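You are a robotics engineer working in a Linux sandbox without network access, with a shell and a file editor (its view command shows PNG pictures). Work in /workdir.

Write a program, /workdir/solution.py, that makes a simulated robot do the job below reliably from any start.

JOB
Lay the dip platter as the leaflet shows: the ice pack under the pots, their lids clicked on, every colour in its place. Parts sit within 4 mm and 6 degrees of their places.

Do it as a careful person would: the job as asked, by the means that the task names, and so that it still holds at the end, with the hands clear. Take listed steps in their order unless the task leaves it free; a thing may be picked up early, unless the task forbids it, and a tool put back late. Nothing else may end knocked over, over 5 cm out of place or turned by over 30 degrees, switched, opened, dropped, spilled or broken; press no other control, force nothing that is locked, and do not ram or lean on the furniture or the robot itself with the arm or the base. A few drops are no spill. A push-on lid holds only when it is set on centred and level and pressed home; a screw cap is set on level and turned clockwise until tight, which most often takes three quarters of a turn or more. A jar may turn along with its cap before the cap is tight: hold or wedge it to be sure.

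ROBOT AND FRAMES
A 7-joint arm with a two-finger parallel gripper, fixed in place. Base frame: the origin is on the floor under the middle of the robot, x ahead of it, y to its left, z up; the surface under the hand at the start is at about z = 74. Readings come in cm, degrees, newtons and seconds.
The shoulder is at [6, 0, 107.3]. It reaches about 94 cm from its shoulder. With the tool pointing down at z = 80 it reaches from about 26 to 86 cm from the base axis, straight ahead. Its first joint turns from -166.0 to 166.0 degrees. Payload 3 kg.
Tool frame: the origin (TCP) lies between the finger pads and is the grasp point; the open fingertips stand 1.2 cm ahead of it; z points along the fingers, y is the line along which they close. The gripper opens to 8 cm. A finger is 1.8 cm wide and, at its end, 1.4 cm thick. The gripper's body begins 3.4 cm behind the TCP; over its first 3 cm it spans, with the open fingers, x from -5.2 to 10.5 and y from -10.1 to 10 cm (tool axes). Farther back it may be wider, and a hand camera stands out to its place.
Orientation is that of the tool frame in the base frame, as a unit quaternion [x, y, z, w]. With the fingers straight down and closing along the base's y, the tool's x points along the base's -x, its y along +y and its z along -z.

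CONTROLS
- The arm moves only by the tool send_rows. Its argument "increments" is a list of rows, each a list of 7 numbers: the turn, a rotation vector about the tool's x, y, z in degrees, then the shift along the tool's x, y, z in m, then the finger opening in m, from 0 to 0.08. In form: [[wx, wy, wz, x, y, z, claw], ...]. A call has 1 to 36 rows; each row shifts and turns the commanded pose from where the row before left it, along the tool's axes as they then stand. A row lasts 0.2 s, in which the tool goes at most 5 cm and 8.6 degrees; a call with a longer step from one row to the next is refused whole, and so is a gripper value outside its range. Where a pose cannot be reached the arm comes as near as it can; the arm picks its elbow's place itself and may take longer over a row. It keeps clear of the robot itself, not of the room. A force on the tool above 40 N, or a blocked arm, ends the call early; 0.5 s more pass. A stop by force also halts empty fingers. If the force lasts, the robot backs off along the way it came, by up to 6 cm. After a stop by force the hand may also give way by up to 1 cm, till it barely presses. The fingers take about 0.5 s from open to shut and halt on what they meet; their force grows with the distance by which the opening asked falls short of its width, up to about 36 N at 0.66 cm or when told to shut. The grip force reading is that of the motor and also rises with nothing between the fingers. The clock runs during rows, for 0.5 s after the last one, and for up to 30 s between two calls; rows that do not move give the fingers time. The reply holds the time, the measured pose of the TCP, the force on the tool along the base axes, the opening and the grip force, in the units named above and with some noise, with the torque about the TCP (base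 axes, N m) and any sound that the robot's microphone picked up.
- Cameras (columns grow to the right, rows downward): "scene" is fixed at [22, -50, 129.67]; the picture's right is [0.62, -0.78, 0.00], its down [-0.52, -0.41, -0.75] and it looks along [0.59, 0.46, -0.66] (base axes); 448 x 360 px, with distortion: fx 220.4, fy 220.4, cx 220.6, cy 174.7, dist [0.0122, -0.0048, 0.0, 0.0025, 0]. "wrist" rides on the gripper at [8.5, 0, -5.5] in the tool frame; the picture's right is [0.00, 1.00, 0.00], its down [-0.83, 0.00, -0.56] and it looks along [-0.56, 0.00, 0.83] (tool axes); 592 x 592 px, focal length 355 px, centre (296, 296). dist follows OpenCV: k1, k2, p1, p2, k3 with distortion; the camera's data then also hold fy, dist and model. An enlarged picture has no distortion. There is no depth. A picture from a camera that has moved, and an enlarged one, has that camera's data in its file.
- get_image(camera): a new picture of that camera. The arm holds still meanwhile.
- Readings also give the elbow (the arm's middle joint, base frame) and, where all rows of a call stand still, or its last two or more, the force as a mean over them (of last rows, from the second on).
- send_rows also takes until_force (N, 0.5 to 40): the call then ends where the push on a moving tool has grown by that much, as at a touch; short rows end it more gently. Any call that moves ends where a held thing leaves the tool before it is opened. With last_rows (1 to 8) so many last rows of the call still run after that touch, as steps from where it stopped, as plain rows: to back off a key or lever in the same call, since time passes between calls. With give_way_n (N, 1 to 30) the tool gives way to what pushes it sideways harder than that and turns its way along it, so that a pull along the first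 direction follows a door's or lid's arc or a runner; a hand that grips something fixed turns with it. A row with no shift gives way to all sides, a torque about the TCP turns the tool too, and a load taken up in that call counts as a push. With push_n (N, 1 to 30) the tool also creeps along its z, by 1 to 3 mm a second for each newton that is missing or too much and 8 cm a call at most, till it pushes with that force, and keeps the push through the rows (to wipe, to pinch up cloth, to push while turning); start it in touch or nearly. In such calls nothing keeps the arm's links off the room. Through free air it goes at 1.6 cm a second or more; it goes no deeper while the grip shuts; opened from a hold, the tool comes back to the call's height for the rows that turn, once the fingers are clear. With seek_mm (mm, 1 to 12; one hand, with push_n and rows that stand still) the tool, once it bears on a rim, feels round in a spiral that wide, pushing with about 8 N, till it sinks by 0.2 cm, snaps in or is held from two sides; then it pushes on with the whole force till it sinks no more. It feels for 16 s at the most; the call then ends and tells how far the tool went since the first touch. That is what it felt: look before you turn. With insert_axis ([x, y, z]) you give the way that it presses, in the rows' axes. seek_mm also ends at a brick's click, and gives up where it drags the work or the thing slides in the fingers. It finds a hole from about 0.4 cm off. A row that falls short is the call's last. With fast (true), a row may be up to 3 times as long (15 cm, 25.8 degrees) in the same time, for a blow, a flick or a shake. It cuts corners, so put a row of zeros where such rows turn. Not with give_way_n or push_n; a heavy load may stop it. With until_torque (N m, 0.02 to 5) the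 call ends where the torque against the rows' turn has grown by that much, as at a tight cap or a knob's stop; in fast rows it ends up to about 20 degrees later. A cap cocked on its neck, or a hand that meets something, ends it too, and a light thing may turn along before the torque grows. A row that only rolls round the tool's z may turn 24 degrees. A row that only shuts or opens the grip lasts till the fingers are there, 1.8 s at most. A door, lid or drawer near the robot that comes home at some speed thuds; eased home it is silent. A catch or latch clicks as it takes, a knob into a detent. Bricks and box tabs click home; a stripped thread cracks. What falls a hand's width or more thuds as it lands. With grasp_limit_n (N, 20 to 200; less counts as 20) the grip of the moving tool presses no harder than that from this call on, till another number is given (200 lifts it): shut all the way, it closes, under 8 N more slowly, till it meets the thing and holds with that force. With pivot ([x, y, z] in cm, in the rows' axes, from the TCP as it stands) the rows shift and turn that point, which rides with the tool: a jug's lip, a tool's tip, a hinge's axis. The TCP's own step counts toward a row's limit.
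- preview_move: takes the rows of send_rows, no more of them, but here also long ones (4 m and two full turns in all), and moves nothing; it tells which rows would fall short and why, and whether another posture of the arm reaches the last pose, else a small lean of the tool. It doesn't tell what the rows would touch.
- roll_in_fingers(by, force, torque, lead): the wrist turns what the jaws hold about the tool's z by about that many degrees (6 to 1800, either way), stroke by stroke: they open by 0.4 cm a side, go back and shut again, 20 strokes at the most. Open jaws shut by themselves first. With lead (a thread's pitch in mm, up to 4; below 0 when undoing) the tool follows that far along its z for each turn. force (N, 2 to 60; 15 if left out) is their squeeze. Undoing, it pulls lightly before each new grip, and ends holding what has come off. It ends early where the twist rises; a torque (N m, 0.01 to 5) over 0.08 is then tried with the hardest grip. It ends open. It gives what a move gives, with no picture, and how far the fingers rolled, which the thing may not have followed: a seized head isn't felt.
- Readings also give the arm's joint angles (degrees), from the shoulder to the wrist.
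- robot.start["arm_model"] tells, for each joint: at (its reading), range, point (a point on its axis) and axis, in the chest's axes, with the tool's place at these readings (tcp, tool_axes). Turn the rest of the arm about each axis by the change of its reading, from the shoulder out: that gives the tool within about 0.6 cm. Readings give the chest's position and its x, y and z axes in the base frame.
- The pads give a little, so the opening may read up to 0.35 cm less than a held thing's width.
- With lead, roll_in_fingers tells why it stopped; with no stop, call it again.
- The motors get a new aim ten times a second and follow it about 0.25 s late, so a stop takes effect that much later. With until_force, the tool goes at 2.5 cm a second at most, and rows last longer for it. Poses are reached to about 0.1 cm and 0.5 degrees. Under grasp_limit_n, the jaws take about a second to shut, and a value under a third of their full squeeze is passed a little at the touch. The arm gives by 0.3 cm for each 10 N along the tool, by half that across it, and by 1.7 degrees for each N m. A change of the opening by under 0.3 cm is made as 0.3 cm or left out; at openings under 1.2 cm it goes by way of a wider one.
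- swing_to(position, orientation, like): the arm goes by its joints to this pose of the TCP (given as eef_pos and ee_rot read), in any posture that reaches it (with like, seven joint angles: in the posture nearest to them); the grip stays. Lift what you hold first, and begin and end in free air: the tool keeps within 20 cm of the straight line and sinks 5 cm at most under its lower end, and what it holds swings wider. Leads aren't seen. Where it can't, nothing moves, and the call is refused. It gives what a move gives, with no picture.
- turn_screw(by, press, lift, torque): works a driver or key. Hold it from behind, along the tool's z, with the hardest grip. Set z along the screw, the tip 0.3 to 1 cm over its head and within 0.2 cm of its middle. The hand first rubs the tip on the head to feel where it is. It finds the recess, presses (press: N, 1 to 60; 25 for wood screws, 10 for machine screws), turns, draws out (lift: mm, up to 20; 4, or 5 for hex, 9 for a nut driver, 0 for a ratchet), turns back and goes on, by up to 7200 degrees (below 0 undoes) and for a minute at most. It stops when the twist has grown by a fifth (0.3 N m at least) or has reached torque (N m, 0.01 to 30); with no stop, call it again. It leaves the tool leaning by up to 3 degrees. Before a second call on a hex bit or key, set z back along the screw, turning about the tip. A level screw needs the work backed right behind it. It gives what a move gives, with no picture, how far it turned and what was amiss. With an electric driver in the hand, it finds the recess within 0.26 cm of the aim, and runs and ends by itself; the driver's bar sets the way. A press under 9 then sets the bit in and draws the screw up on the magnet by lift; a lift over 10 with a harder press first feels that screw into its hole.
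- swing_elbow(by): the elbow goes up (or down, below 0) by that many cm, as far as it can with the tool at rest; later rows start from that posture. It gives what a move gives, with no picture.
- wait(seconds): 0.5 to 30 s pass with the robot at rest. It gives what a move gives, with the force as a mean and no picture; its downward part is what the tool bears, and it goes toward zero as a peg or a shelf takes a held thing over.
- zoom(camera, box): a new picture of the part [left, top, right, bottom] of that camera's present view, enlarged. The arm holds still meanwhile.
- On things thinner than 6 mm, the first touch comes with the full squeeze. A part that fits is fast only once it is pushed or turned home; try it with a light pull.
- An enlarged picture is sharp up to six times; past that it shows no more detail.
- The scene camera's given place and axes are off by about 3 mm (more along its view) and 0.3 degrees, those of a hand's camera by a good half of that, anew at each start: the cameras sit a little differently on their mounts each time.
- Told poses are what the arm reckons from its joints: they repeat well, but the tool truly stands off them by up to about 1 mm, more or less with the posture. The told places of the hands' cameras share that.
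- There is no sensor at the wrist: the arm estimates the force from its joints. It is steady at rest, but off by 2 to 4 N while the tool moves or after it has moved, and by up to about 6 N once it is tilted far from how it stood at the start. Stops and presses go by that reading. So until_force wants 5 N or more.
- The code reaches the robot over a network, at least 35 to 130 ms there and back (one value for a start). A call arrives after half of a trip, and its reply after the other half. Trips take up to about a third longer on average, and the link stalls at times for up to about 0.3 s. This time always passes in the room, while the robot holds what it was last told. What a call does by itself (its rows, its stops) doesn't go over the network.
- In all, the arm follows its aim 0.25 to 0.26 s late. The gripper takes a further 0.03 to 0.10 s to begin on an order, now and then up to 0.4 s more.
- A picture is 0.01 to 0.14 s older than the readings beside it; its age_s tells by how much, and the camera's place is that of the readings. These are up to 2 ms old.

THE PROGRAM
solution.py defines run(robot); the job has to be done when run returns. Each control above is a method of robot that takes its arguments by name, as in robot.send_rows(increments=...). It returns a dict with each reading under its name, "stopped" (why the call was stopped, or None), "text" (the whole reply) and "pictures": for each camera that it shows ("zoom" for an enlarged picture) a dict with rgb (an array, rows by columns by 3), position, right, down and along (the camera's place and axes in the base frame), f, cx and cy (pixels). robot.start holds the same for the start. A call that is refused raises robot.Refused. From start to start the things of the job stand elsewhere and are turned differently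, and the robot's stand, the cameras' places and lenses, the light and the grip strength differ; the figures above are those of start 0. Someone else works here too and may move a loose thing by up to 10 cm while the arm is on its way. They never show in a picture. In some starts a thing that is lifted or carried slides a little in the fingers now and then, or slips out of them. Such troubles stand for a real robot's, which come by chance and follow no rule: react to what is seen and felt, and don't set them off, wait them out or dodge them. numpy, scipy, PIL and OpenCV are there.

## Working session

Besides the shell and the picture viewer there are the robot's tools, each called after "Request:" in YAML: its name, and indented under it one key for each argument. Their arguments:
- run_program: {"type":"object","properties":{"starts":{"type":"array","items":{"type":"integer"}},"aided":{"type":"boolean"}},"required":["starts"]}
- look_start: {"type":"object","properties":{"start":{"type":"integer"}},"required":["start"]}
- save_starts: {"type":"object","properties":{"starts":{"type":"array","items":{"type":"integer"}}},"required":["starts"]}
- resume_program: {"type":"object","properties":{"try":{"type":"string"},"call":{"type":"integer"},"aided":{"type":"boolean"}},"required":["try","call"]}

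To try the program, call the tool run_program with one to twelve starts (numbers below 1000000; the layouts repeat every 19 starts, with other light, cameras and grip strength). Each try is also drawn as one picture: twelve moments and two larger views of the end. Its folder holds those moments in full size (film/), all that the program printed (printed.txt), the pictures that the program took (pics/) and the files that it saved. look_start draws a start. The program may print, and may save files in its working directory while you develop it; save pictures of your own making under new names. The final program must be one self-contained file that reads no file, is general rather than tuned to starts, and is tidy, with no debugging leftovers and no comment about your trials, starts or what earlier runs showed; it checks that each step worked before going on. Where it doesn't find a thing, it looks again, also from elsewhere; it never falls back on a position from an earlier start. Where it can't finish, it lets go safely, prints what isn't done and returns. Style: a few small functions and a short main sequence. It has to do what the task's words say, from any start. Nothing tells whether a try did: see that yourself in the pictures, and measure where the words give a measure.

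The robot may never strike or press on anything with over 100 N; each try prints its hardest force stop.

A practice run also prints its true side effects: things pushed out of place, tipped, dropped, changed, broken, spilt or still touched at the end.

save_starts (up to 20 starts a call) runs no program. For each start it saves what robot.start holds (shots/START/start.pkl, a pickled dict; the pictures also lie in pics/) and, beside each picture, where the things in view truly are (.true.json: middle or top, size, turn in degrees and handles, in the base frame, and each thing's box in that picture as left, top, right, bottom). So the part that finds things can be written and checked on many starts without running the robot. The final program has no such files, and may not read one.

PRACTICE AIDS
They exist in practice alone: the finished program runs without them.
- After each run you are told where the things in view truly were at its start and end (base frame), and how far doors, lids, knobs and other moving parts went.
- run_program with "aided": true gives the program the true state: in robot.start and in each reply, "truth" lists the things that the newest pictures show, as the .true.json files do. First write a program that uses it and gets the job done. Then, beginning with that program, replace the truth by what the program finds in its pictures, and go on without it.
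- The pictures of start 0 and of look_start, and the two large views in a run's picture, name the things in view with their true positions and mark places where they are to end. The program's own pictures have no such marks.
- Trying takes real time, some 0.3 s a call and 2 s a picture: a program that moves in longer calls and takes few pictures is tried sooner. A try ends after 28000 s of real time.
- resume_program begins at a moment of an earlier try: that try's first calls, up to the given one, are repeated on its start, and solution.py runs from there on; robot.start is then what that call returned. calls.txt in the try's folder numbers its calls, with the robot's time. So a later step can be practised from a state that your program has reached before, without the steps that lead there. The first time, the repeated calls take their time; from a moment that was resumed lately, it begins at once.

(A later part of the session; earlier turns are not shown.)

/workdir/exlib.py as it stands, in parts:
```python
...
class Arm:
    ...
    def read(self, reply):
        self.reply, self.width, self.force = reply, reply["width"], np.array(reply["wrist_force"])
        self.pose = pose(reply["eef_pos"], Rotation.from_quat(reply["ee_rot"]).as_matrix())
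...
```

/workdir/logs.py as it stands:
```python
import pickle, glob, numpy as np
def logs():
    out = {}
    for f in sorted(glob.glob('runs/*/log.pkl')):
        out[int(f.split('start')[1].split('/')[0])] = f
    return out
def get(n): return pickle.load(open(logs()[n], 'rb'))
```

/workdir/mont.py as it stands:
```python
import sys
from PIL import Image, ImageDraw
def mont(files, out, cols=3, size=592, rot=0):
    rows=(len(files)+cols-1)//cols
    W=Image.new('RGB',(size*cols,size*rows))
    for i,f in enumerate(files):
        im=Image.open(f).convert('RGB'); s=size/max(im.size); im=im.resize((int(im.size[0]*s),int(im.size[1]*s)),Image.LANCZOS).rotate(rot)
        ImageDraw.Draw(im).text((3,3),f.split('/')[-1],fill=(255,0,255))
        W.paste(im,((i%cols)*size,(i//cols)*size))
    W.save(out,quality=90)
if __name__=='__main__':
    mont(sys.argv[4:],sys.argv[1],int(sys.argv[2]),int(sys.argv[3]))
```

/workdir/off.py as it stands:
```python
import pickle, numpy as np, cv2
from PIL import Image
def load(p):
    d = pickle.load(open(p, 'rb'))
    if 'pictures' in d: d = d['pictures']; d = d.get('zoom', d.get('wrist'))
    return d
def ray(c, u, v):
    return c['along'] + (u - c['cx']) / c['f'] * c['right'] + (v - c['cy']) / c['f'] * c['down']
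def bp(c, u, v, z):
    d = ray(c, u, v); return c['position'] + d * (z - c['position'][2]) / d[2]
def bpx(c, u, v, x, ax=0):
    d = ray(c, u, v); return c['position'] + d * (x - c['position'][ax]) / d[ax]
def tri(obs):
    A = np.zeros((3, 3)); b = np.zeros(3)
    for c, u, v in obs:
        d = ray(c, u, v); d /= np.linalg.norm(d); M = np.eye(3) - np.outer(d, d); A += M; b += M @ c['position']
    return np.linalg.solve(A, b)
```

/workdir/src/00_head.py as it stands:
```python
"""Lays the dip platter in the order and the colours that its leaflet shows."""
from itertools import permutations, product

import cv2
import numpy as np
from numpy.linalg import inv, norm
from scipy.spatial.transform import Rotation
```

Request:
run_program:
  starts: [29,30,31,32,33,34,35,36,37]
  aided: true

```text
start 29: the program ran to its end; ended at 33 s after 26 calls; force stops 0; side effects: none; picture: runs/015_start29/film.png
truly, at the start (base frame, cm): bamboo platter middle [51.3, 52.0, 76.4], turned -45.0 degrees; ice pack middle [28.8, 72.6, 75.7], turned -45.0 degrees; pot holder middle [35.0, 78.8, 77.2], turned -45.0 degrees; blue dip pot middle [71.3, 43.1, 77.4], turned -45.0 degrees; green dip pot middle [76.7, 37.8, 77.4], turned -45.0 degrees; red dip pot middle [86.1, 35.5, 77.2], turned -136.0 degrees; dip spoon middle [86.7, 28.0, 80.4], turned -45.0 degrees; dip spoon middle [81.4, 22.7, 80.4], turned -45.0 degrees; white divider middle [19.8, 72.8, 76.2], turned -45.0 degrees; white divider middle [29.0, 63.6, 76.2], turned -45.0 degrees; white divider middle [17.0, 70.0, 76.2], turned -45.0 degrees; white divider middle [26.2, 60.8, 76.2], turned -45.0 degrees; carrot bundle middle [67.0, 20.8, 76.5], turned -143.0 degrees; cucumber bundle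 middle [57.7, 17.0, 75.7], turned -148.0 degrees; red pepper bundle middle [62.4, 27.7, 76.5], turned -45.0 degrees; white radish bundle middle [58.5, 31.6, 76.5], turned -45.0 degrees
truly, at the end (base frame, cm): bamboo platter middle [51.3, 52.0, 76.4], turned -45.0 degrees; ice pack middle [28.8, 72.6, 75.7], turned -45.0 degrees; pot holder middle [35.0, 78.8, 77.2], turned -45.0 degrees; blue dip pot middle [71.3, 43.1, 77.4], turned -45.0 degrees; green dip pot middle [76.7, 37.8, 77.4], turned -45.0 degrees; red dip pot middle [86.1, 35.5, 77.2], turned -136.0 degrees; dip spoon middle [86.7, 28.0, 80.4], turned -45.0 degrees; dip spoon middle [81.4, 22.7, 80.4], turned -45.0 degrees; white divider middle [19.8, 72.8, 76.2], turned -45.0 degrees; white divider middle [29.0, 63.6, 76.2], turned -45.0 degrees; white divider middle [17.0, 70.0, 76.2], turned -45.0 degrees; white divider middle [26.2, 60.8, 76.2], turned -45.0 degrees; carrot bundle middle [67.0, 20.8, 76.5], turned -143.0 degrees; cucumber bundle middle [57.7, 17.0, 75.7], turned -148.0 degrees; red pepper bundle middle [62.4, 27.7, 76.5], turned -45.0 degrees; white radish bundle middle [58.5, 31.6, 76.5], turned -45.0 degrees

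start 30: the program ran to its end; ended at 29 s after 26 calls; force stops 0; side effects: none; picture: runs/015_start30/film.png
truly, at the start (base frame, cm): bamboo platter middle [68.1, 20.5, 76.4], turned -90.0 degrees; ice pack middle [66.7, 51.0, 75.7], turned -90.0 degrees; pot holder middle [75.5, 51.0, 77.2], turned -90.0 degrees; blue dip pot middle [75.9, 0.0, 77.4], turned -90.0 degrees; green dip pot middle [75.9, -7.5, 77.4], turned -90.0 degrees; red dip pot middle [78.6, -14.9, 77.4], turned 116.0 degrees; dip spoon middle [76.1, -21.5, 80.4], turned -90.0 degrees; dip spoon middle [68.6, -21.5, 80.4], turned -90.0 degrees; white divider middle [60.5, 57.5, 76.2], turned -90.0 degrees; white divider middle [60.5, 44.5, 76.2], turned -90.0 degrees; white divider middle [56.5, 57.5, 76.2], turned -90.0 degrees; white divider middle [56.5, 44.5, 76.2], turned -90.0 degrees; carrot bundle middle [45.1, -8.7, 75.7], turned -37.0 degrees; cucumber bundle middle [58.7, -21.0, 76.5], turned -90.0 degrees; red pepper bundle middle [47.2, -18.3, 75.7], turned -144.0 degrees; white radish bundle middle [58.7, 1.0, 76.5], turned -90.0 degrees
truly, at the end (base frame, cm): bamboo platter middle [68.1, 20.5, 76.4], turned -90.0 degrees; ice pack middle [66.7, 51.0, 75.7], turned -90.0 degrees; pot holder middle [75.5, 51.0, 77.2], turned -90.0 degrees; blue dip pot middle [75.9, 0.0, 77.4], turned -90.0 degrees; green dip pot middle [75.9, -7.5, 77.4], turned -90.0 degrees; red dip pot middle [78.6, -14.9, 77.4], turned 116.0 degrees; dip spoon middle [76.1, -21.5, 80.4], turned -90.0 degrees; dip spoon middle [68.6, -21.5, 80.4], turned -90.0 degrees; white divider middle [60.5, 57.5, 76.2], turned -90.0 degrees; white divider middle [60.5, 44.5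, 76.2], turned -90.0 degrees; white divider middle [56.5, 57.5, 76.2], turned -90.0 degrees; white divider middle [56.5, 44.5, 76.2], turned -90.0 degrees; carrot bundle middle [45.1, -8.7, 75.7], turned -37.0 degrees; cucumber bundle middle [58.7, -21.0, 76.5], turned -90.0 degrees; red pepper bundle middle [47.2, -18.3, 75.7], turned -144.0 degrees; white radish bundle middle [58.7, 1.0, 76.5], turned -90.0 degrees

start 31: the program ran to its end; ended at 34 s after 26 calls; force stops 0; side effects: none; picture: runs/015_start31/film.png
truly, at the start (base frame, cm): bamboo platter middle [68.1, 5.5, 76.4], turned -90.0 degrees; ice pack middle [66.7, 36.0, 75.7], turned -90.0 degrees; pot holder middle [75.5, 36.0, 77.2], turned -90.0 degrees; blue dip pot middle [75.4, -13.6, 77.4], turned -140.0 degrees; green dip pot middle [75.9, -22.5, 77.4], turned -90.0 degrees; red dip pot middle [77.8, -30.4, 77.4], turned -30.0 degrees; dip spoon middle [76.1, -36.5, 80.4], turned -90.0 degrees; dip spoon middle [68.6, -36.5, 80.4], turned -90.0 degrees; white divider middle [60.5, 42.5, 76.2], turned -90.0 degrees; white divider middle [60.5, 29.5, 76.2], turned -90.0 degrees; white divider middle [56.5, 42.5, 76.2], turned -90.0 degrees; white divider middle [56.5, 29.5, 76.2], turned -90.0 degrees; carrot bundle middle [58.7, -25.0, 76.5], turned -90.0 degrees; cucumber bundle middle [59.2, -37.7, 76.5], turned -2.0 degrees; red pepper bundle middle [46.1, -21.2, 75.7], turned -70.0 degrees; white radish bundle middle [58.7, -14.0, 76.5], turned -90.0 degrees
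truly, at the end (base frame, cm): bamboo platter middle [68.1, 5.5, 76.4], turned -90.0 degrees; ice pack middle [66.7, 36.0, 75.7], turned -90.0 degrees; pot holder middle [75.5, 36.0, 77.2], turned -90.0 degrees; blue dip pot middle [75.4, -13.6, 77.4], turned -140.0 degrees; green dip pot middle [75.9, -22.5, 77.4], turned -90.0 degrees; red dip pot middle [77.8, -30.4, 77.4], turned -30.0 degrees; dip spoon middle [76.1, -36.5, 80.4], turned -90.0 degrees; dip spoon middle [68.6, -36.5, 80.4], turned -90.0 degrees; white divider middle [60.5, 42.5, 76.2], turned -90.0 degrees; white divider middle [60.5, 29.5, 76.2], turned -90.0 degrees; white divider middle [56.5, 42.5, 76.2], turned -90.0 degrees; white divider middle [56.5, 29.5, 76.2], turned -90.0 degrees; carrot bundle middle [58.7, -25.0, 76.5], turned -90.0 degrees; cucumber bundle middle [59.2, -37.7, 76.5], turned -2.0 degrees; red pepper bundle middle [46.1, -21.2, 75.7], turned -70.0 degrees; white radish bundle middle [58.7, -14.0, 76.5], turned -90.0 degrees

start 32: the program ran to its end; ended at 33 s after 26 calls; force stops 0; side effects: none; picture: runs/015_start32/film.png
truly, at the start (base frame, cm): bamboo platter middle [68.1, 15.5, 76.4], turned -90.0 degrees; ice pack middle [66.7, 46.0, 75.7], turned -90.0 degrees; pot holder middle [75.5, 46.0, 77.2], turned -90.0 degrees; blue dip pot middle [75.9, -5.0, 77.4], turned -90.0 degrees; green dip pot middle [75.9, -12.5, 77.4], turned -90.0 degrees; red dip pot middle [75.9, -20.0, 77.4], turned -90.0 degrees; dip spoon middle [76.1, -26.5, 80.4], turned -90.0 degrees; dip spoon middle [68.6, -26.5, 80.4], turned -90.0 degrees; white divider middle [60.5, 52.5, 76.2], turned -90.0 degrees; white divider middle [60.5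, 39.5, 76.2], turned -90.0 degrees; white divider middle [56.5, 52.5, 76.2], turned -90.0 degrees; white divider middle [56.5, 39.5, 76.2], turned -90.0 degrees; carrot bundle middle [40.4, -15.6, 75.7], turned -122.0 degrees; cucumber bundle middle [58.7, -26.0, 76.5], turned -90.0 degrees; red pepper bundle middle [43.1, -26.4, 75.7], turned 50.0 degrees; white radish bundle middle [58.7, -4.0, 76.5], turned -90.0 degrees
truly, at the end (base frame, cm): bamboo platter middle [68.1, 15.5, 76.4], turned -90.0 degrees; ice pack middle [66.7, 46.0, 75.7], turned -90.0 degrees; blue dip pot middle [75.9, -5.0, 77.4], turned -90.0 degrees; green dip pot middle [75.9, -12.5, 77.4], turned -90.0 degrees; red dip pot middle [75.9, -20.0, 77.4], turned -90.0 degrees; dip spoon middle [76.1, -26.5, 80.4], turned -90.0 degrees; dip spoon middle [68.6, -26.5, 80.4], turned -90.0 degrees; white divider middle [60.5, 39.5, 76.2], turned -90.0 degrees; white divider middle [56.5, 52.5, 76.2], turned -90.0 degrees; white divider middle [56.5, 39.5, 76.2], turned -90.0 degrees; carrot bundle middle [40.4, -15.6, 75.7], turned -122.0 degrees; cucumber bundle middle [58.7, -26.0, 76.5], turned -90.0 degrees; red pepper bundle middle [43.1, -26.4, 75.7], turned 50.0 degrees; white radish bundle middle [58.7, -4.0, 76.5], turned -90.0 degrees; baby corn bundle middle [57.8, -18.3, 76.5], turned 29.0 degrees; clear pot lid middle [67.6, -5.0, 75.5], turned -90.0 degrees

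start 33: the program ran to its end; ended at 27 s after 26 calls; force stops 0; side effects: none; picture: runs/015_start33/film.png
truly, at the start (base frame, cm): bamboo platter middle [68.1, 10.5, 76.4], turned -90.0 degrees; ice pack middle [66.7, 41.0, 75.7], turned -90.0 degrees; pot holder middle [75.5, 41.0, 77.2], turned -90.0 degrees; blue dip pot middle [75.9, -10.0, 77.4], turned -90.0 degrees; green dip pot middle [75.9, -17.5, 77.4], turned -90.0 degrees; red dip pot middle [77.8, -25.7, 77.4], turned -104.0 degrees; dip spoon middle [76.1, -31.5, 80.4], turned -90.0 degrees; dip spoon middle [68.6, -31.5, 80.4], turned -90.0 degrees; white divider middle [60.5, 47.5, 76.2], turned -90.0 degrees; white divider middle [60.5, 34.5, 76.2], turned -90.0 degrees; white divider middle [56.5, 47.5, 76.2], turned -90.0 degrees; white divider middle [56.5, 34.5, 76.2], turned -90.0 degrees; carrot bundle middle [55.9, -22.9, 76.5], turned -3.0 degrees; cucumber bundle middle [60.5, -32.3, 76.5], turned -8.0 degrees; red pepper bundle middle [58.7, -14.5, 76.5], turned -90.0 degrees; white radish bundle middle [58.7, -9.0, 76.5], turned -90.0 degrees
truly, at the end (base frame, cm): bamboo platter middle [68.1, 10.5, 76.4], turned -90.0 degrees; ice pack middle [66.7, 41.0, 75.7], turned -90.0 degrees; pot holder middle [75.5, 41.0, 77.2], turned -90.0 degrees; blue dip pot middle [75.9, -10.0, 77.4], turned -90.0 degrees; green dip pot middle [75.9, -17.5, 77.4], turned -90.0 degrees; red dip pot middle [77.8, -25.7, 77.4], turned -104.0 degrees; dip spoon middle [76.1, -31.5, 80.4], turned -90.0 degrees; dip spoon middle [68.6, -31.5, 80.4], turned -90.0 degrees; white divider middle [60.5, 47.5, 76.2], turned -90.0 degrees; white divider middle [60.5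, 34.5, 76.2], turned -90.0 degrees; white divider middle [56.5, 47.5, 76.2], turned -90.0 degrees; white divider middle [56.5, 34.5, 76.2], turned -90.0 degrees; carrot bundle middle [55.9, -22.9, 76.5], turned -3.0 degrees; cucumber bundle middle [60.5, -32.3, 76.5], turned -8.0 degrees; red pepper bundle middle [58.7, -14.5, 76.5], turned -90.0 degrees; white radish bundle middle [58.7, -9.0, 76.5], turned -90.0 degrees

start 34: the program ran to its end; ended at 32 s after 26 calls; force stops 0; side effects: none; picture: runs/015_start34/film.png
truly, at the start (base frame, cm): bamboo platter middle [68.1, 10.5, 76.4], turned -90.0 degrees; ice pack middle [66.7, 41.0, 75.7], turned -90.0 degrees; pot holder middle [75.5, 41.0, 77.2], turned -90.0 degrees; blue dip pot middle [75.9, -10.0, 77.4], turned -90.0 degrees; green dip pot middle [81.8, -17.8, 77.0], turned -124.0 degrees; red dip pot middle [75.9, -25.0, 77.4], turned -90.0 degrees; dip spoon middle [76.1, -31.5, 80.4], turned -90.0 degrees; dip spoon middle [68.6, -31.5, 80.4], turned -90.0 degrees; white divider middle [60.5, 47.5, 76.2], turned -90.0 degrees; white divider middle [60.5, 34.5, 76.2], turned -90.0 degrees; white divider middle [56.5, 47.5, 76.2], turned -90.0 degrees; white divider middle [56.5, 34.5, 76.2], turned -90.0 degrees; carrot bundle middle [58.7, -20.0, 76.5], turned -90.0 degrees; cucumber bundle middle [46.4, -28.0, 75.7], turned 102.0 degrees; red pepper bundle middle [44.4, -19.4, 75.7], turned -53.0 degrees; white radish bundle middle [58.7, -9.0, 76.5], turned -90.0 degrees
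truly, at the end (base frame, cm): bamboo platter middle [68.1, 10.5, 76.4], turned -90.0 degrees; ice pack middle [66.7, 41.0, 75.7], turned -90.0 degrees; pot holder middle [75.5, 41.0, 77.2], turned -90.0 degrees; blue dip pot middle [75.9, -10.0, 77.4], turned -90.0 degrees; green dip pot middle [81.8, -17.8, 77.0], turned -124.0 degrees; red dip pot middle [75.9, -25.0, 77.4], turned -90.0 degrees; dip spoon middle [76.1, -31.5, 80.4], turned -90.0 degrees; dip spoon middle [68.6, -31.5, 80.4], turned -90.0 degrees; white divider middle [60.5, 47.5, 76.2], turned -90.0 degrees; white divider middle [60.5, 34.5, 76.2], turned -90.0 degrees; white divider middle [56.5, 47.5, 76.2], turned -90.0 degrees; white divider middle [56.5, 34.5, 76.2], turned -90.0 degrees; carrot bundle middle [58.7, -20.0, 76.5], turned -90.0 degrees; cucumber bundle middle [46.4, -28.0, 75.7], turned 102.0 degrees; red pepper bundle middle [44.4, -19.4, 75.7], turned -53.0 degrees; white radish bundle middle [58.7, -9.0, 76.5], turned -90.0 degrees

start 35: the program ran to its end; ended at 29 s after 26 calls; force stops 0; side effects: none; picture: runs/015_start35/film.png
truly, at the start (base frame, cm): bamboo platter middle [68.1, 15.5, 76.4], turned -90.0 degrees; ice pack middle [66.7, 46.0, 75.7], turned -90.0 degrees; pot holder middle [75.5, 46.0, 77.2], turned -90.0 degrees; blue dip pot middle [75.9, -5.0, 77.4], turned -90.0 degrees; green dip pot middle [79.3, -11.5, 77.4], turned -176.0 degrees; red dip pot middle [81.9, -22.1, 77.0], turned 123.0 degrees; dip spoon middle [76.1, -26.5, 80.4], turned -90.0 degrees; dip spoon middle [68.6, -26.5, 80.4], turned -90.0 degrees; white divider middle [60.5, 52.5, 76.2], turned -90.0 degrees; white divider middle [60.5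, 39.5, 76.2], turned -90.0 degrees; white divider middle [56.5, 52.5, 76.2], turned -90.0 degrees; white divider middle [56.5, 39.5, 76.2], turned -90.0 degrees; carrot bundle middle [43.9, -21.2, 75.7], turned -148.0 degrees; cucumber bundle middle [58.7, -26.0, 76.5], turned -90.0 degrees; red pepper bundle middle [48.2, -11.8, 75.7], turned 77.0 degrees; white radish bundle middle [58.7, -4.0, 76.5], turned -90.0 degrees
truly, at the end (base frame, cm): bamboo platter middle [68.1, 15.5, 76.4], turned -90.0 degrees; ice pack middle [66.7, 46.0, 75.7], turned -90.0 degrees; pot holder middle [75.5, 46.0, 77.2], turned -90.0 degrees; blue dip pot middle [75.9, -5.0, 77.4], turned -90.0 degrees; green dip pot middle [79.3, -11.5, 77.4], turned -176.0 degrees; red dip pot middle [81.9, -22.1, 77.0], turned 123.0 degrees; dip spoon middle [76.1, -26.5, 80.4], turned -90.0 degrees; dip spoon middle [68.6, -26.5, 80.4], turned -90.0 degrees; white divider middle [60.5, 52.5, 76.2], turned -90.0 degrees; white divider middle [60.5, 39.5, 76.2], turned -90.0 degrees; white divider middle [56.5, 52.5, 76.2], turned -90.0 degrees; white divider middle [56.5, 39.5, 76.2], turned -90.0 degrees; carrot bundle middle [43.9, -21.2, 75.7], turned -148.0 degrees; cucumber bundle middle [58.7, -26.0, 76.5], turned -90.0 degrees; red pepper bundle middle [48.2, -11.8, 75.7], turned 77.0 degrees; white radish bundle middle [58.7, -4.0, 76.5], turned -90.0 degrees

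start 36: the program ran to its end; ended at 28 s after 26 calls; force stops 0; side effects: none; picture: runs/015_start36/film.png
truly, at the start (base frame, cm): bamboo platter middle [68.1, 15.5, 76.4], turned -90.0 degrees; ice pack middle [66.7, 46.0, 75.7], turned -90.0 degrees; pot holder middle [75.5, 46.0, 77.2], turned -90.0 degrees; blue dip pot middle [75.9, -5.0, 77.4], turned -90.0 degrees; green dip pot middle [79.7, -15.3, 77.4], turned -161.0 degrees; red dip pot middle [82.1, -22.5, 77.0], turned 164.0 degrees; dip spoon middle [76.1, -26.5, 80.4], turned -90.0 degrees; dip spoon middle [68.6, -26.5, 80.4], turned -90.0 degrees; white divider middle [60.5, 52.5, 76.2], turned -90.0 degrees; white divider middle [60.5, 39.5, 76.2], turned -90.0 degrees; white divider middle [56.5, 52.5, 76.2], turned -90.0 degrees; white divider middle [56.5, 39.5, 76.2], turned -90.0 degrees; carrot bundle middle [58.7, -15.0, 76.5], turned -90.0 degrees; cucumber bundle middle [36.1, -14.3, 75.7], turned 64.0 degrees; red pepper bundle middle [58.7, -9.5, 76.5], turned -90.0 degrees; white radish bundle middle [58.7, -4.0, 76.5], turned -90.0 degrees
truly, at the end (base frame, cm): bamboo platter middle [68.1, 15.5, 76.4], turned -90.0 degrees; ice pack middle [66.7, 46.0, 75.7], turned -90.0 degrees; pot holder middle [75.5, 46.0, 77.2], turned -90.0 degrees; blue dip pot middle [75.9, -5.0, 77.4], turned -90.0 degrees; green dip pot middle [79.7, -15.3, 77.4], turned -161.0 degrees; red dip pot middle [82.1, -22.5, 77.0], turned 164.0 degrees; dip spoon middle [76.1, -26.5, 80.4], turned -90.0 degrees; dip spoon middle [68.6, -26.5, 80.4], turned -90.0 degrees; white divider middle [60.5, 52.5, 76.2], turned -90.0 degrees; white divider middle [60.5,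 39.5, 76.2], turned -90.0 degrees; white divider middle [56.5, 52.5, 76.2], turned -90.0 degrees; white divider middle [56.5, 39.5, 76.2], turned -90.0 degrees; carrot bundle middle [58.7, -15.0, 76.5], turned -90.0 degrees; cucumber bundle middle [36.1, -14.3, 75.7], turned 64.0 degrees; red pepper bundle middle [58.7, -9.5, 76.5], turned -90.0 degrees; white radish bundle middle [58.7, -4.0, 76.5], turned -90.0 degrees

start 37: the program ran to its end; ended at 29 s after 26 calls; force stops 0; side effects: none; picture: runs/015_start37/film.png
truly, at the start (base frame, cm): bamboo platter middle [68.1, 10.5, 76.4], turned -90.0 degrees; ice pack middle [66.7, 41.0, 75.7], turned -90.0 degrees; pot holder middle [75.5, 41.0, 77.2], turned -90.0 degrees; blue dip pot middle [75.9, -10.0, 77.4], turned -90.0 degrees; green dip pot middle [81.2, -18.7, 77.2], turned -83.0 degrees; red dip pot middle [79.4, -26.0, 77.4], turned -101.0 degrees; dip spoon middle [76.1, -31.5, 80.4], turned -90.0 degrees; dip spoon middle [68.6, -31.5, 80.4], turned -90.0 degrees; carrot bundle middle [58.7, -20.0, 76.5], turned -90.0 degrees; cucumber bundle middle [54.7, -32.5, 76.5], turned 155.0 degrees; red pepper bundle middle [58.7, -14.5, 76.5], turned -90.0 degrees; white radish bundle middle [58.7, -9.0, 76.5], turned -90.0 degrees; baby corn bundle middle [58.7, -25.5, 76.5], turned -90.0 degrees; clear pot lid middle [67.6, -10.0, 75.5], turned -90.0 degrees; clear pot lid middle [72.7, -17.7, 75.5], turned -170.0 degrees; clear pot lid middle [67.6, -25.0, 75.5], turned -90.0 degrees
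truly, at the end (base frame, cm): bamboo platter middle [68.1, 10.5, 76.4], turned -90.0 degrees; blue dip pot middle [75.9, -10.0, 77.4], turned -90.0 degrees; green dip pot middle [81.2, -18.7, 77.2], turned -83.0 degrees; red dip pot middle [79.4, -26.0, 77.4], turned -101.0 degrees; dip spoon middle [76.1, -31.5, 80.4], turned -90.0 degrees; dip spoon middle [68.6, -31.5, 80.4], turned -90.0 degrees; carrot bundle middle [58.7, -20.0, 76.5], turned -90.0 degrees; cucumber bundle middle [54.7, -32.5, 76.5], turned 155.0 degrees; red pepper bundle middle [58.7, -14.5, 76.5], turned -90.0 degrees; white radish bundle middle [58.7, -9.0, 76.5], turned -90.0 degrees; baby corn bundle middle [58.7, -25.5, 76.5], turned -90.0 degrees; clear pot lid middle [67.6, -10.0, 75.5], turned -90.0 degrees; clear pot lid middle [72.7, -17.7, 75.5], turned -170.0 degrees; clear pot lid middle [67.6, -25.0, 75.5], turned -90.0 degrees; vegetable board middle [67.1, -20.0, 75.5], turned -90.0 degrees
```

```bash
cd /workdir && cat c_holder.py c_plat.py c_right.py c_finger.py
```

```text
from calib1 import *
def scene(p):
    h=Shape().box((-p['hw'],-p['hl'],0),(p['hw'],p['hl'],p['ht']),'tb')
    for y in (-1,0,1): h.ring(0,y*p['pitch'],p['ht'],p['hr'],out=-1)
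    for y in (-1,1):
        h.ring(0,y*p['sy'],p['st'],p['so']).ring(0,y*p['sy'],p['st2'],p['si'],out=-1).drum(0,y*p['sy'],p['ht'],p['st'],p['so'])
    ice=Shape().box((-p['iw'],-p['il'],0),(p['iw'],p['il'],p['ih']),'t',p['ib'])
    out=[(h,flat(p['x'],p['y'],p['z'],p['yaw'])),(ice,flat(p['ix'],p['iy'],74.8,p['yaw']))]
    for x in (56.5,60.5):
        for y in (29.5,42.5): out.append((Shape().box((-p['dw'],-p['dl'],0),(p['dw'],p['dl'],p['dh']),'tu',0.04),flat(x+p['dx'],y+p['dy'],74.8,p['yaw'])))
    return out
par=dict(FIX,x=75.5,y=36,z=75.8,yaw=0,hw=4.05,hl=13.05,ht=0.4,pitch=8.8,hr=2.55,sy=4.4,st=2.8,st2=2.65,pitch2=0,so=0.9,si=0.55,iw=2.8,il=11,ih=1.8,ib=0.25,ix=66.7,iy=36,dw=.2,dl=4.45,dh=2.8,dx=0,dy=0)
sig=dict(FS,**{k:0.3 for k in 'x y z yaw hw hl ht pitch hr sy st st2 so si iw il ih ib ix iy dw dl dh dx dy'.split()})
vs=views('006_start0','hold0 hold1 hold2 hold3 hold4 hold5')+views('004_start0','l0 l0z0 l1 l2')
p=solve(vs,scene,par,sig,[6,6,4,4,3,2,2])
from calib1 import *
def scene(p):
    s=Shape(); b=p['b']; L=p['L']; Li=p['Li']; H=p['H']; h=p['h']
    s.box((p['m0'],-L,0),(p['m1'],L,H),'t',b).box((p['r0'],-L,0),(p['r1'],L,H),'t',b).box((p['f0'],-L,0),(p['f1'],L,h),'t',b)
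    s.box((-10,-14,0),(10,14,p['fl']-0.1))
    for k in (-1,1):
        s.box((p['m1'],k*Li,0),(p['r0'],k*L,H),'t',b).box((p['f1'],k*Li,0),(p['m0'],k*L,h),'t',b)
        s.box((p['m1'],k*p['ly'],0),(p['r0'],k*Li,p['lz']))
        s.line((p['m1'],k*p['ly'],p['lz']),(p['r0'],k*p['ly'],p['lz']),EZ,-k*EY,b)
        s.line((p['m1'],k*p['ly'],p['fl']),(p['r0'],k*p['ly'],p['fl']),EZ,EZ)
        s.line((p['f1'],k*Li,p['fl']),(p['m0'],k*Li,p['fl']),EZ,EZ)
        s.box((p['m1'],k*p['gy'],0),(p['g0'],k*p['ly'],p['gz']),'t',0.05).box((p['g1'],k*p['gy'],0),(p['r0'],k*p['ly'],p['gz']),'t',.05)
    for y in (-1.5,-.5,.5,1.5):
        for k in (-1,1):
            y0=y*p['pitch']
            s.box((p['f1'],y0+k*p['si'],p['fl']),(p['f1']+p['sl'],y0+k*p['so'],p['sz']),'tu',0,0.25).box((p['m0']-p['sl'],y0+k*p['si'],p['fl']),(p['m0'],y0+k*p['so'],p['sz']),'tu',0,0.25)
    return [(s,flat(p['x'],p['y'],74,p['yaw']))]
par=dict(FIX,c0=-.134,c1=.06,c2=.123,c3=.085,c4=.025,c5=.157,x=67.76,y=5.55,yaw=-0.3,b=0.12,L=14,Li=13.2,H=4.8,h=2.4,m0=0,m1=0.8,r0=9.2,r1=10,f0=-10,f1=-9.2,fl=0.8,ly=11.2,lz=3.9,gy=7,g0=2,g1=8,gz=1.6,pitch=5.3,si=0.35,so=0.56,sl=0.65,sz=2.4)
sig=dict({k:0.003 for k in FS},**{k:0.3 for k in 'x y yaw b L Li H h m0 m1 r0 r1 f0 f1 fl ly lz gy g0 g1 gz pitch si so sl sz'.split()}); sig['r1']=sig['f0']=0.02; sig['b']=0.05
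vs=views('006_start0','plat0 plat1 plat2 plat3')+views('004_start0','p0 p1 p0z0 p0z1 p0z2 p0z3 p0z4 p0z5 p1z0 p1z1 p1z2')
p=solve(vs,scene,par,sig,[5,5,4,4,3,2,2],-0.03)
from calib1 import *
def scene(p):
    out=[]
    for y in (-15,-22.5,-30):
        s=Shape().ring(0,0,p['lh'],p['lr']).ring(0,0,p['lh2'],p['lr2'],out=-1).drum(0,0,0,p['lh'],p['lr'])
        s.ring(0,0,0.0,p['lr'],up=-1); s.drums=[]
        out.append((s,flat(67.6+p['lx'],y+p['ly'],74.8)))
    for y in (-15,-22.5):
        s=Shape().ring(0,0,p['ph'],p['pr']).ring(0,0,p['ph'],p['pr2'],out=-1).drum(0,0,0,p['ph'],p['pr']).ring(0,0,0,p['pr'],up=-1)
        out.append((s,flat(75.9+p['px'],y+p['py'],74.8)))
    for x in (68.6,76.1):
        s=Shape().ring(0,0,p['kh'],p['kr']).drum(0,0,0,p['kh'],p['kr']).drum(0,0,p['kh'],7.5,p['sr']); s.box((-.45,-1.2,7.5),(.45,1.2,11.2))
        out.append((s,flat(x+p['sx'],-36.5+p['sy'],74.8)))
    return out
par=dict(FIX,c0=-.134,c1=.06,c2=.123,c3=.085,c4=.025,c5=.157,lh=1.4,lr=2.7,lh2=1.2,lr2=2.45,lx=0,ly=0,ph=5.2,pr=2.4,pr2=2.2,px=0,py=0,kh=2.4,kr=0.95,sr=0.4,sx=0,sy=0)
sig=dict({k:0.003 for k in FS},**{k:0.3 for k in 'lh lr lh2 lr2 lx ly ph pr pr2 px py kh kr sr sx sy'.split()})
vs=views('006_start0','right0 right1 right2 right3 lid0 lid1 lid2 lid3 bun2')+views('004_start0','r0 r1 r0z0 r0z1 r1z0 r1z1')
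p=solve(vs,scene,par,sig,[4,4,3,3,2,2],-0.03)
fix=np.array([p['c%d'%i] for i in range(6)])
def bp(v,u,w,val,ax=2):
    C=v.cam(fix); d=C[:3,:3]@[(u-v.c['cx'])/v.c['f'],(w-v.c['cy'])/v.c['f'],1]; return C[:3,3]+d*(val-C[ax,3])/d[ax]
v=views('004_start0','r1z0')[0]
print('spoon',[bp(v,u,w-1184,68.6,0)-[68.6,-36.5,74.8] for u,w in [(272,1597),(315,1595),(221,1700),(342,1690),(296,1355),(333,1355)]])
O=np.array([68.1,5.5,74])
v=views('003_start0','left')[0]; print('left mat',[bp(v,592-u,592-(w-592),74.8)-O for u,w in [(93,1072),(499,1071),(111,825),(476,824)]])
v=views('003_start0','right')[0]; print('right mat',[bp(v,592-(u-592),592-(w-592),74.8)-O for u,w in [(722,1053),(1066,1000),(1050,765),(900,751),(736,820),(1000,1052)]])
def tri(obs):
    A=np.zeros((3,3)); b=np.zeros(3)
    for v,u,w in obs:
        C=v.cam(fix); d=unit(C[:3,:3]@[(u-v.c['cx'])/v.c['f'],(w-v.c['cy'])/v.c['f'],1]); M=np.eye(3)-np.outer(d,d); A+=M; b+=M@C[:3,3]
    return np.linalg.solve(A,b)
lf=views('003_start0','leaf')[0]; l=views('003_start0','left')[0]; r=views('003_start0','right')[0]
print('leaf BL',tri([(lf,592-117,592-413),(l,592-418,592-(690-592))])-O,'BR',tri([(lf,592-484,592-414),(r,592-(797-592),592-(724-592))])-O)
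h0=load('runs/004_start0/h3.pkl'); print({k:v for k,v in h0.items() if k!='rgb'})
sc=V(h0); 
def tri2(obs):
    A=np.zeros((3,3)); b=np.zeros(3)
    for v,u,w,f in obs:
        C=v.cam(f); d=unit(C[:3,:3]@[(u-v.c['cx'])/v.c['f'],(w-v.c['cy'])/v.c['f'],1]); M=np.eye(3)-np.outer(d,d); A+=M; b+=M@C[:3,3]
    return np.linalg.solve(A,b)
k=h0['rgb'].shape[1]/592
print('leaf TR',tri2([(lf,592-463,592-169,fix),(sc,447*k,(818-592)*k,0*fix)])-O)
print('TR by y',bp(lf,592-463,592-169,5.5-17,1)-O)
from calib1 import *
import pickle,glob
for f in ['leaf','plat','left','right']:
    s=pickle.load(open(f'runs/003_start0/{f}.pkl','rb'))
    if 'ee_rot' in s:
        c=s['pictures']['wrist']; Rt=Rotation.from_quat(s['ee_rot']).as_matrix(); print(Rt.T@(c['position']-s['eef_pos']),Rt.T@c['along'],Rt.T@c['right'])
    else: print(s.keys())
for i in range(6):
    s=pickle.load(open(f'shots/{i}/start.pkl','rb')); c=s['pictures']['wrist']; Rt=Rotation.from_quat(s['ee_rot']).as_matrix(); print(i,Rt.T@(c['position']-s['eef_pos']),Rt.T@c['along'],Rt.T@c['right'])
fix=np.array([-.134,.06,.123,.085,.025,.157])
def cam(c,dy):
    C=shifted(CAM,(0,dy,0))@pose(fix[:3],Rotation.from_rotvec(np.radians(fix[3:])).as_matrix())
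    return dict(c,position=C[:3,3],right=C[:3,0],down=C[:3,1],along=C[:3,2])
from off import tri,bpx
R='runs/006_start0/'
Vs={}
for side,s,Vv in [(0,-1,dict(A=(244,202,296,201),B=(315,310,329,308),C=(273,64,273,65),D=(319,65,321,64),E=(174,204,219,204),E2=(188,203,238,202),F=(258,203,308,203),G=(76,411,200,408),H=(186,542,255,543),I=(401,306,412,305),T=(424,66,416,66))),
 (1,1,dict(A=(381,198,331,199),B=(307,306,294,306),C=(350,63,348,64),D=(298,61,300,62),E=(448,199,406,203),F=(367,199,317,201),G=(557,406,429,407),H=(442,535,373,539),I=(221,303,211,304),T=(202,62,204,64)))]:
    a=cam(load(R+f'f8_{side}.pkl'),-s*4.005); b=cam(load(R+f'f2_{side}.pkl'),-s*1.0)
    for k,(u,v,u2,v2) in Vv.items(): Vs.setdefault(k,[]).append(tri([(a,u,v),(b,u2,v2)])*(1,s,1))
for k,v in Vs.items(): print(k,*v)
b=cam(load(R+'f2_0.pkl'),1.0); a=cam(load(R+'f8_0.pkl'),4.005)
print('bend',bpx(b,28,403,0.95),'crease end',bpx(b,138,400,0.98),'inner end',bpx(b,221,460,-0.85),bpx(a,150,492,-0.85))
# hand body from the scene camera
T=pose((44.42,-32.39,115.28),turn(EZ,-52)@np.diag([-1.,1,-1]))
for n,pts in [('h3',[(88,803-592,1.3),(46,757-592,1.3),(133,762-592,1.3),(95,716-592,1.3),(412,818-592,3),(419,731-592,3),(362,818-592,3),(250,920-592,9),(338,922-592,9),(228,870-592,10),(358,870-592,10),(212,690-592,10),(375,690-592,10)])]:
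    c=load(f'runs/004_start0/{n}.pkl'); k=c['rgb'].shape[1]/592
    C=inv(T)@pose(c['position'],np.column_stack([c['right'],c['down'],c['along']])); print('cam in tool',C[:3,3])
    c=dict(c,position=C[:3,3],right=C[:3,0],down=C[:3,1],along=C[:3,2])
    for u,v,y in pts: print((u,v),bpx(c,u*k,v*k,np.sign(C[1,3])*y,1))
T=pose((44.37,-32.52,115.3),turn(EZ,38)@np.diag([-1.,1,-1]))
c=load(f'runs/004_start0/h0.pkl'); k=c['rgb'].shape[1]/592
C=inv(T)@pose(c['position'],np.column_stack([c['right'],c['down'],c['along']])); c=dict(c,position=C[:3,3],right=C[:3,0],down=C[:3,1],along=C[:3,2])
for u,v,x in [(100,248,2),(490,250,2),(72,218,2),(517,220,2),(60,90,2.5),(531,90,2.5),(253,260,11),(328,260,11),(226,70,0),(362,70,0),(181,30,0),(535,20,0),(37,50,0)]: print((u,v),bpx(c,u*k,v*k,x,0))
```

```bash
cd /workdir && python3 - <<'E'
exec(open('src/00_head.py').read()); exec(open('src/10_geometry.py').read())
from logs import *
from PIL import Image
import os
fs=[]
for n in range(19,38):
    L=get(n); S=L['S']; c=L['leaf']
    # rectify on the nominal leaflet plane
    u=np.arange(26,-26,-0.125); v=np.arange(32,-4,-0.125)
    U,V=np.meshgrid(u,v)
    P=np.stack([15+V*0.5,U,0.5+V*0.866],-1)@S[:3,:3].T+S[:3,3]
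    d=P-c['position']; z=d@c['along']
    x=(c['cx']-.5+c['f']*(d@c['right'])/z).astype('f4'); y=(c['cy']-.5+c['f']*(d@c['down'])/z).astype('f4')
    Image.fromarray(cv2.remap(c['rgb'],x,y,cv2.INTER_CUBIC)).save('view/t_%d.png'%n); fs.append('view/t_%d.png'%n)
W=Image.new('RGB',(416*4,288*5))
for i,f in enumerate(fs): W.paste(Image.open(f),((i%4)*416,(i//4)*288))
W.save('view/m.png')
E
```

```text
(no output)
```

View /workdir/view/m.png

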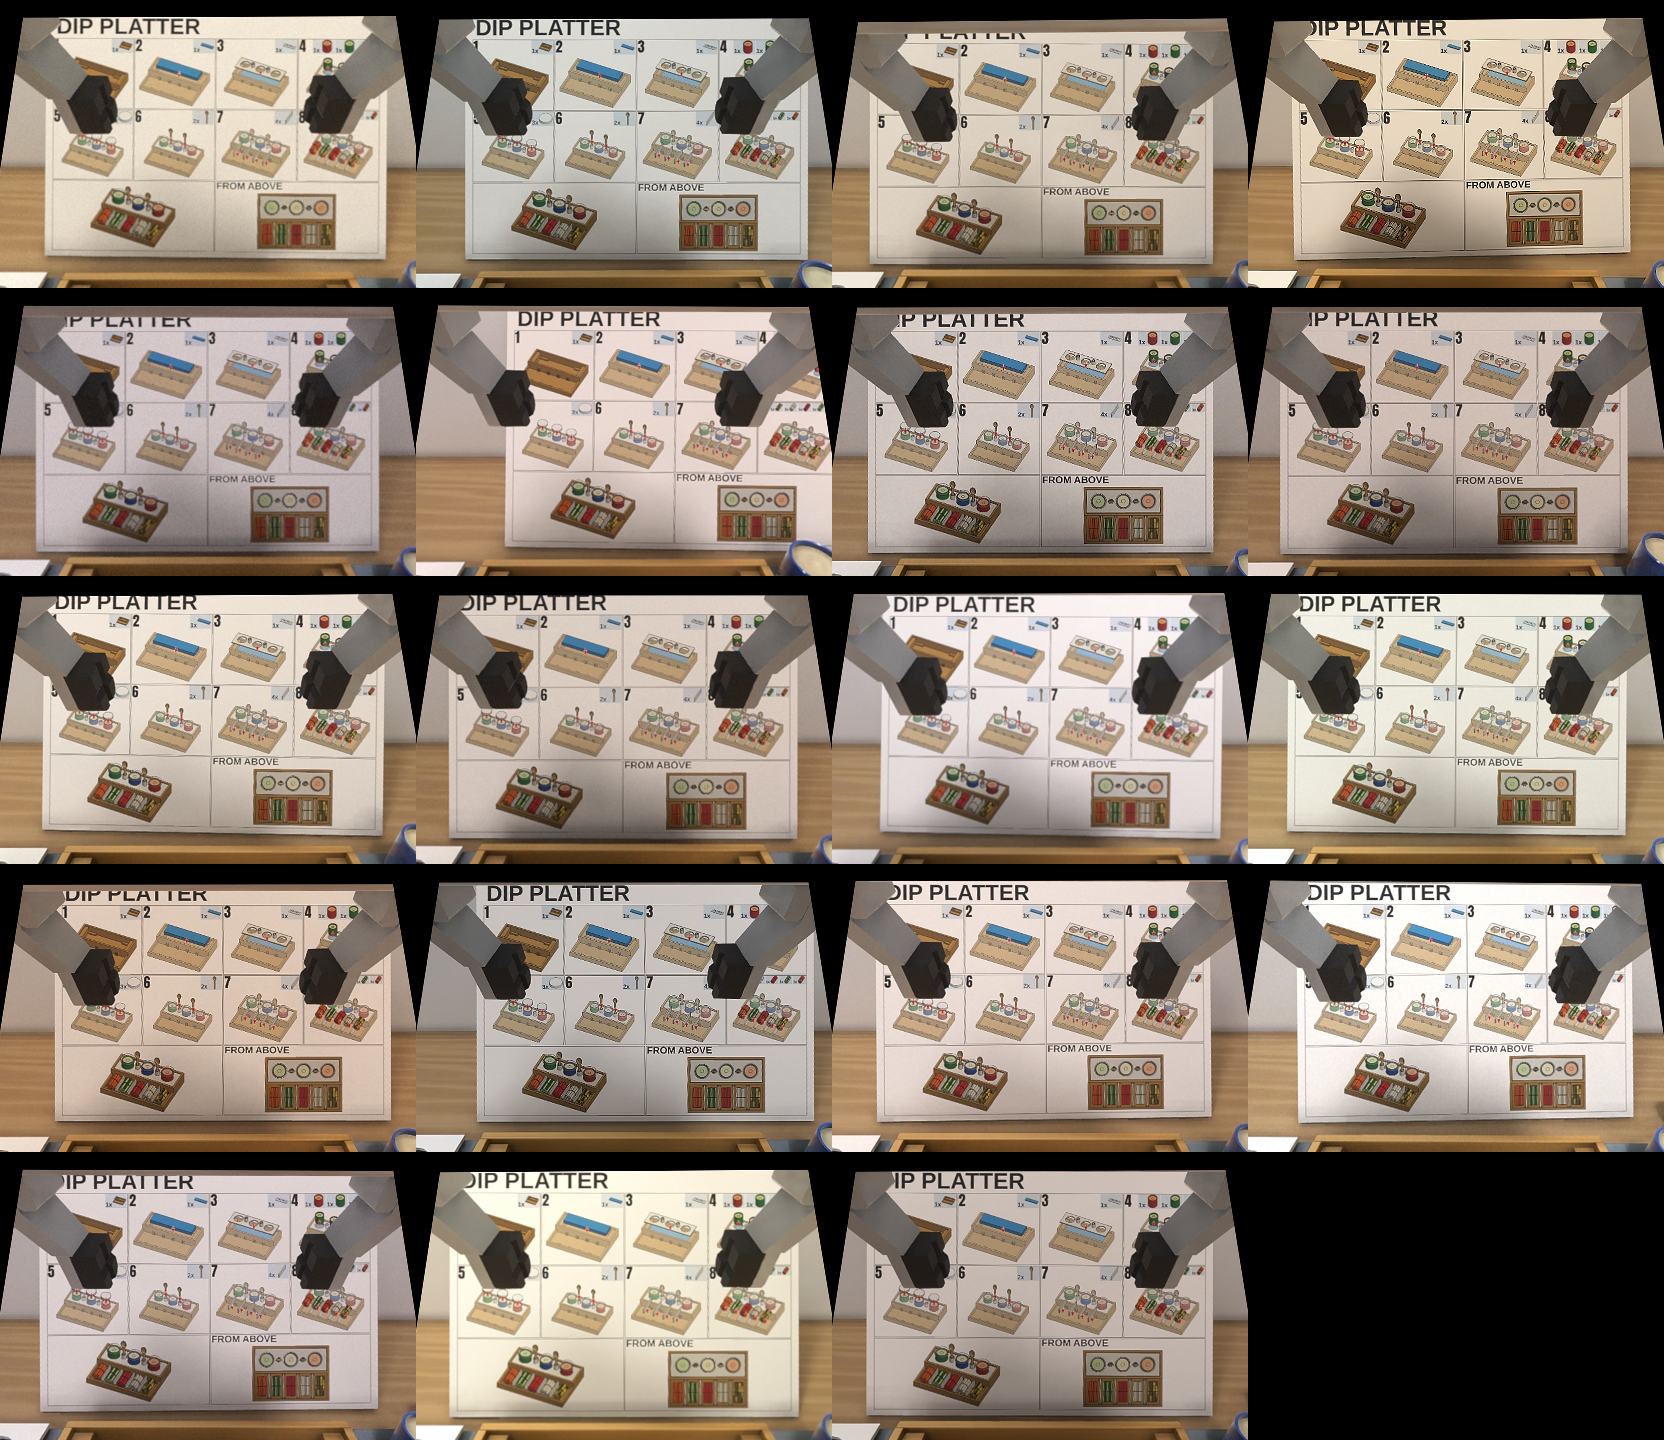

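```bash
cd /workdir && cat > src/10_geometry.py <<'E'


# ---------------------------------------------------------------- poses (4 x 4, cm, degrees)

EX, EY, EZ = np.eye(3)
DOWN = np.diag([-1.0, 1.0, -1.0])


def pose(place=(0, 0, 0), axes=np.eye(3)):
    return np.block([[axes, np.reshape(place, (3, 1))], [np.zeros(3), 1.0]])


def turn(vector):
    return Rotation.from_rotvec(np.radians(vector)).as_matrix()


def flat(x=0.0, y=0.0, z=0.0, yaw=0.0):
    return pose((x, y, z), turn(yaw * EZ))


def carry(m, points):
    return np.asarray(points, float) @ m[:3, :3].T + m[:3, 3]


def shifted(m, by):
    return pose(m[:3, 3] + by, m[:3, :3])


def nudged(m, step):
    """The pose shifted by step[:3] and turned about its origin by the rotation vector step[3:]."""
    return pose(m[:3, 3] + step[:3], turn(step[3:]) @ m[:3, :3])


def between(a, b):
    """The step that nudges pose a to pose b."""
    return np.append(b[:3, 3] - a[:3, 3], np.degrees(Rotation.from_matrix(b[:3, :3] @ a[:3, :3].T).as_rotvec()))


def gap(a, b):
    """How far two poses are apart, in cm and in degrees."""
    return norm(between(a, b).reshape(2, 3), axis=1)


def yaw_of(m):
    return np.degrees(np.arctan2(m[1, 0] - m[0, 1], m[0, 0] + m[1, 1]))


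def unit(v):
    return v / np.maximum(norm(v, axis=-1, keepdims=True), 1e-9)


def dot(a, b):
    return np.einsum("...i,...i", a, b)


def circle(count, start=0.0):
    angles = np.radians(start + np.arange(count) * 360 / count)
    return np.column_stack([np.cos(angles), np.sin(angles), 0 * angles])


def grid(a, b, counts):
    return np.array(list(product(*map(np.linspace, a, b, counts))))


# ---------------------------------------------------------------- wire models

class Shape:
    """A thing's edges and colours as they show in a picture, and the solids that it fills."""

    def __init__(self):
        self.edges = np.zeros((0, 14))        # point, way, two face normals, rounding, shows as a crease
        self.skin = np.zeros((0, 7))          # point, normal, colour
        self.boxes, self.drums = np.zeros((0, 2, 3)), np.zeros((0, 5))

    def _add(self, points, ways, face_a, face_b, rounding=0.0, crease=True):
        columns = np.broadcast_arrays(points, ways, face_a, face_b)
        self.edges = np.vstack([self.edges, np.hstack([*columns, np.tile([rounding, crease], (len(points), 1))])])
        return self

    def line(self, a, b, face_a=EZ, face_b=EZ, rounding=0.0, spacing=0.5, crease=True):
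        way = np.subtract(b, a)
        count = max(2, int(norm(way) / spacing + 0.4))
        points = a + np.outer((np.arange(count) + 1) / (count + 1), way)
        return self._add(points - rounding * (face_a + face_b), unit(way), face_a, face_b, rounding, crease)

    def ring(self, centre, radius, up=1, out=1):
        radial = circle(max(16, int(14 * radius)))
        return self._add(centre + radius * radial, np.cross(EZ, radial), up * EZ, out * radial)

    def box(self, a, b, edges="", rounding=0.0, spacing=0.5):
        """A block between two corners; edges names those that show: t(op), u(pright), b(ottom)."""
        low, high = np.minimum(a, b), np.maximum(a, b)
        self.boxes = np.vstack([self.boxes, [[low + 0.3 * rounding, high - 0.3 * rounding]]])
        for (way, u, v), s, t in product([(EX, EY, EZ), (EY, EX, EZ), (EZ, EX, EY)], (-1, 1), (-1, 1)):
            if ("u" if way[2] else "t" if t > 0 else "b") in edges:
                start = np.where(s * u + t * v > 0, high, low)
                self.line(start, start + way * (high - low), s * u, t * v, rounding, spacing)
        return self

    def drum(self, x, y, low, high, radius, shows=True):
        self.drums = np.vstack([self.drums, (x, y, low, high, radius)])
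        for u, v in product((-EX, EX), (-EY, EY)) if shows else ():
            corner = (x, y, 0) + radius * (u + v)
            self.line(corner + low * EZ, corner + high * EZ, u, v, radius, 0.35, crease=False)
        return self

    def paint(self, colour, points, normals=(0, 0, 0)):
        columns = np.broadcast_arrays(points, normals)
        self.skin = np.vstack([self.skin, np.hstack([*columns, np.full((len(points), 1), list(COLOURS).index(colour))])])
        return self

    def outline(self, eye, chosen=slice(None)):
        """Points on the edges as seen from eye (or from many), the edges' ways, and which of them show."""
        points, ways, face_a, face_b, rounding, crease = np.hsplit(self.edges[chosen], [3, 6, 9, 12, 13])
        sight = eye[..., None, :] - points
        see_a, see_b = dot(sight, face_a) > 0, dot(sight, face_b) > 0
        across = np.cross(ways, sight)
        near = np.minimum(rounding / norm(across, axis=-1, keepdims=True), 1)
        across = unit(across)
        tangent = across * np.sign(dot(across, face_a + face_b))[..., None] * np.sqrt(1 - near ** 2)
        bulge = np.where((see_a & see_b)[..., None], unit(face_a + face_b), tangent + near * np.cross(across, ways))
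        return points + rounding * bulge, ways, (see_a ^ see_b) | (see_a & (crease[:, 0] > 0))

    def hides(self, eye, points, margin):
        """Which points lie behind the solids, grown by margin."""
        sight = eye - points + 1e-9
        hidden = np.zeros(len(points), bool)
        for low, high in self.boxes:
            a, b = (low - margin - points) / sight, (high + margin - points) / sight
            hidden |= np.maximum(np.minimum(a, b).max(1), 0) < np.minimum(np.maximum(a, b).min(1), 1)
        for x, y, low, high, radius in self.drums:
            a, b = (low - margin - points[:, 2]) / sight[:, 2], (high + margin - points[:, 2]) / sight[:, 2]
            first, last = np.maximum(np.minimum(a, b), 0), np.minimum(np.maximum(a, b), 1)
            off, way = points[:, :2] - (x, y), sight[:, :2]
            nearest = np.clip(-dot(off, way) / dot(way, way), first, last)
            hidden |= (first < last) & (norm(off + nearest[:, None] * way, axis=1) < radius + margin)
        return hidden

    def distance(self, points):
        """How far each point is from the solids; below zero inside."""
        points = points[:, None]
        x, y, low, high, radius = self.drums.T
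        from_boxes = np.maximum(self.boxes[:, 0] - points, points - self.boxes[:, 1])
        from_drums = np.stack([np.hypot(points[..., 0] - x, points[..., 1] - y) - radius,
                               np.maximum(low - points[..., 2], points[..., 2] - high)], -1)
        return np.hstack([norm(np.maximum(d, 0), axis=2) + np.minimum(d.max(2), 0)
                          for d in (from_boxes, from_drums)]).min(1)
E
python3 - <<'E'
import pickle
from PIL import Image
import numpy as np
fs=[]
for f in ['runs/013_start0/f0','runs/013_start0/f1','runs/011_start0/d1','runs/010_start0/b5']:
    fs.append(f+'.png')
import os
os.system('python3 mont.py view/m.png 2 888 '+' '.join(fs))
E
```

```text
(no output)
```

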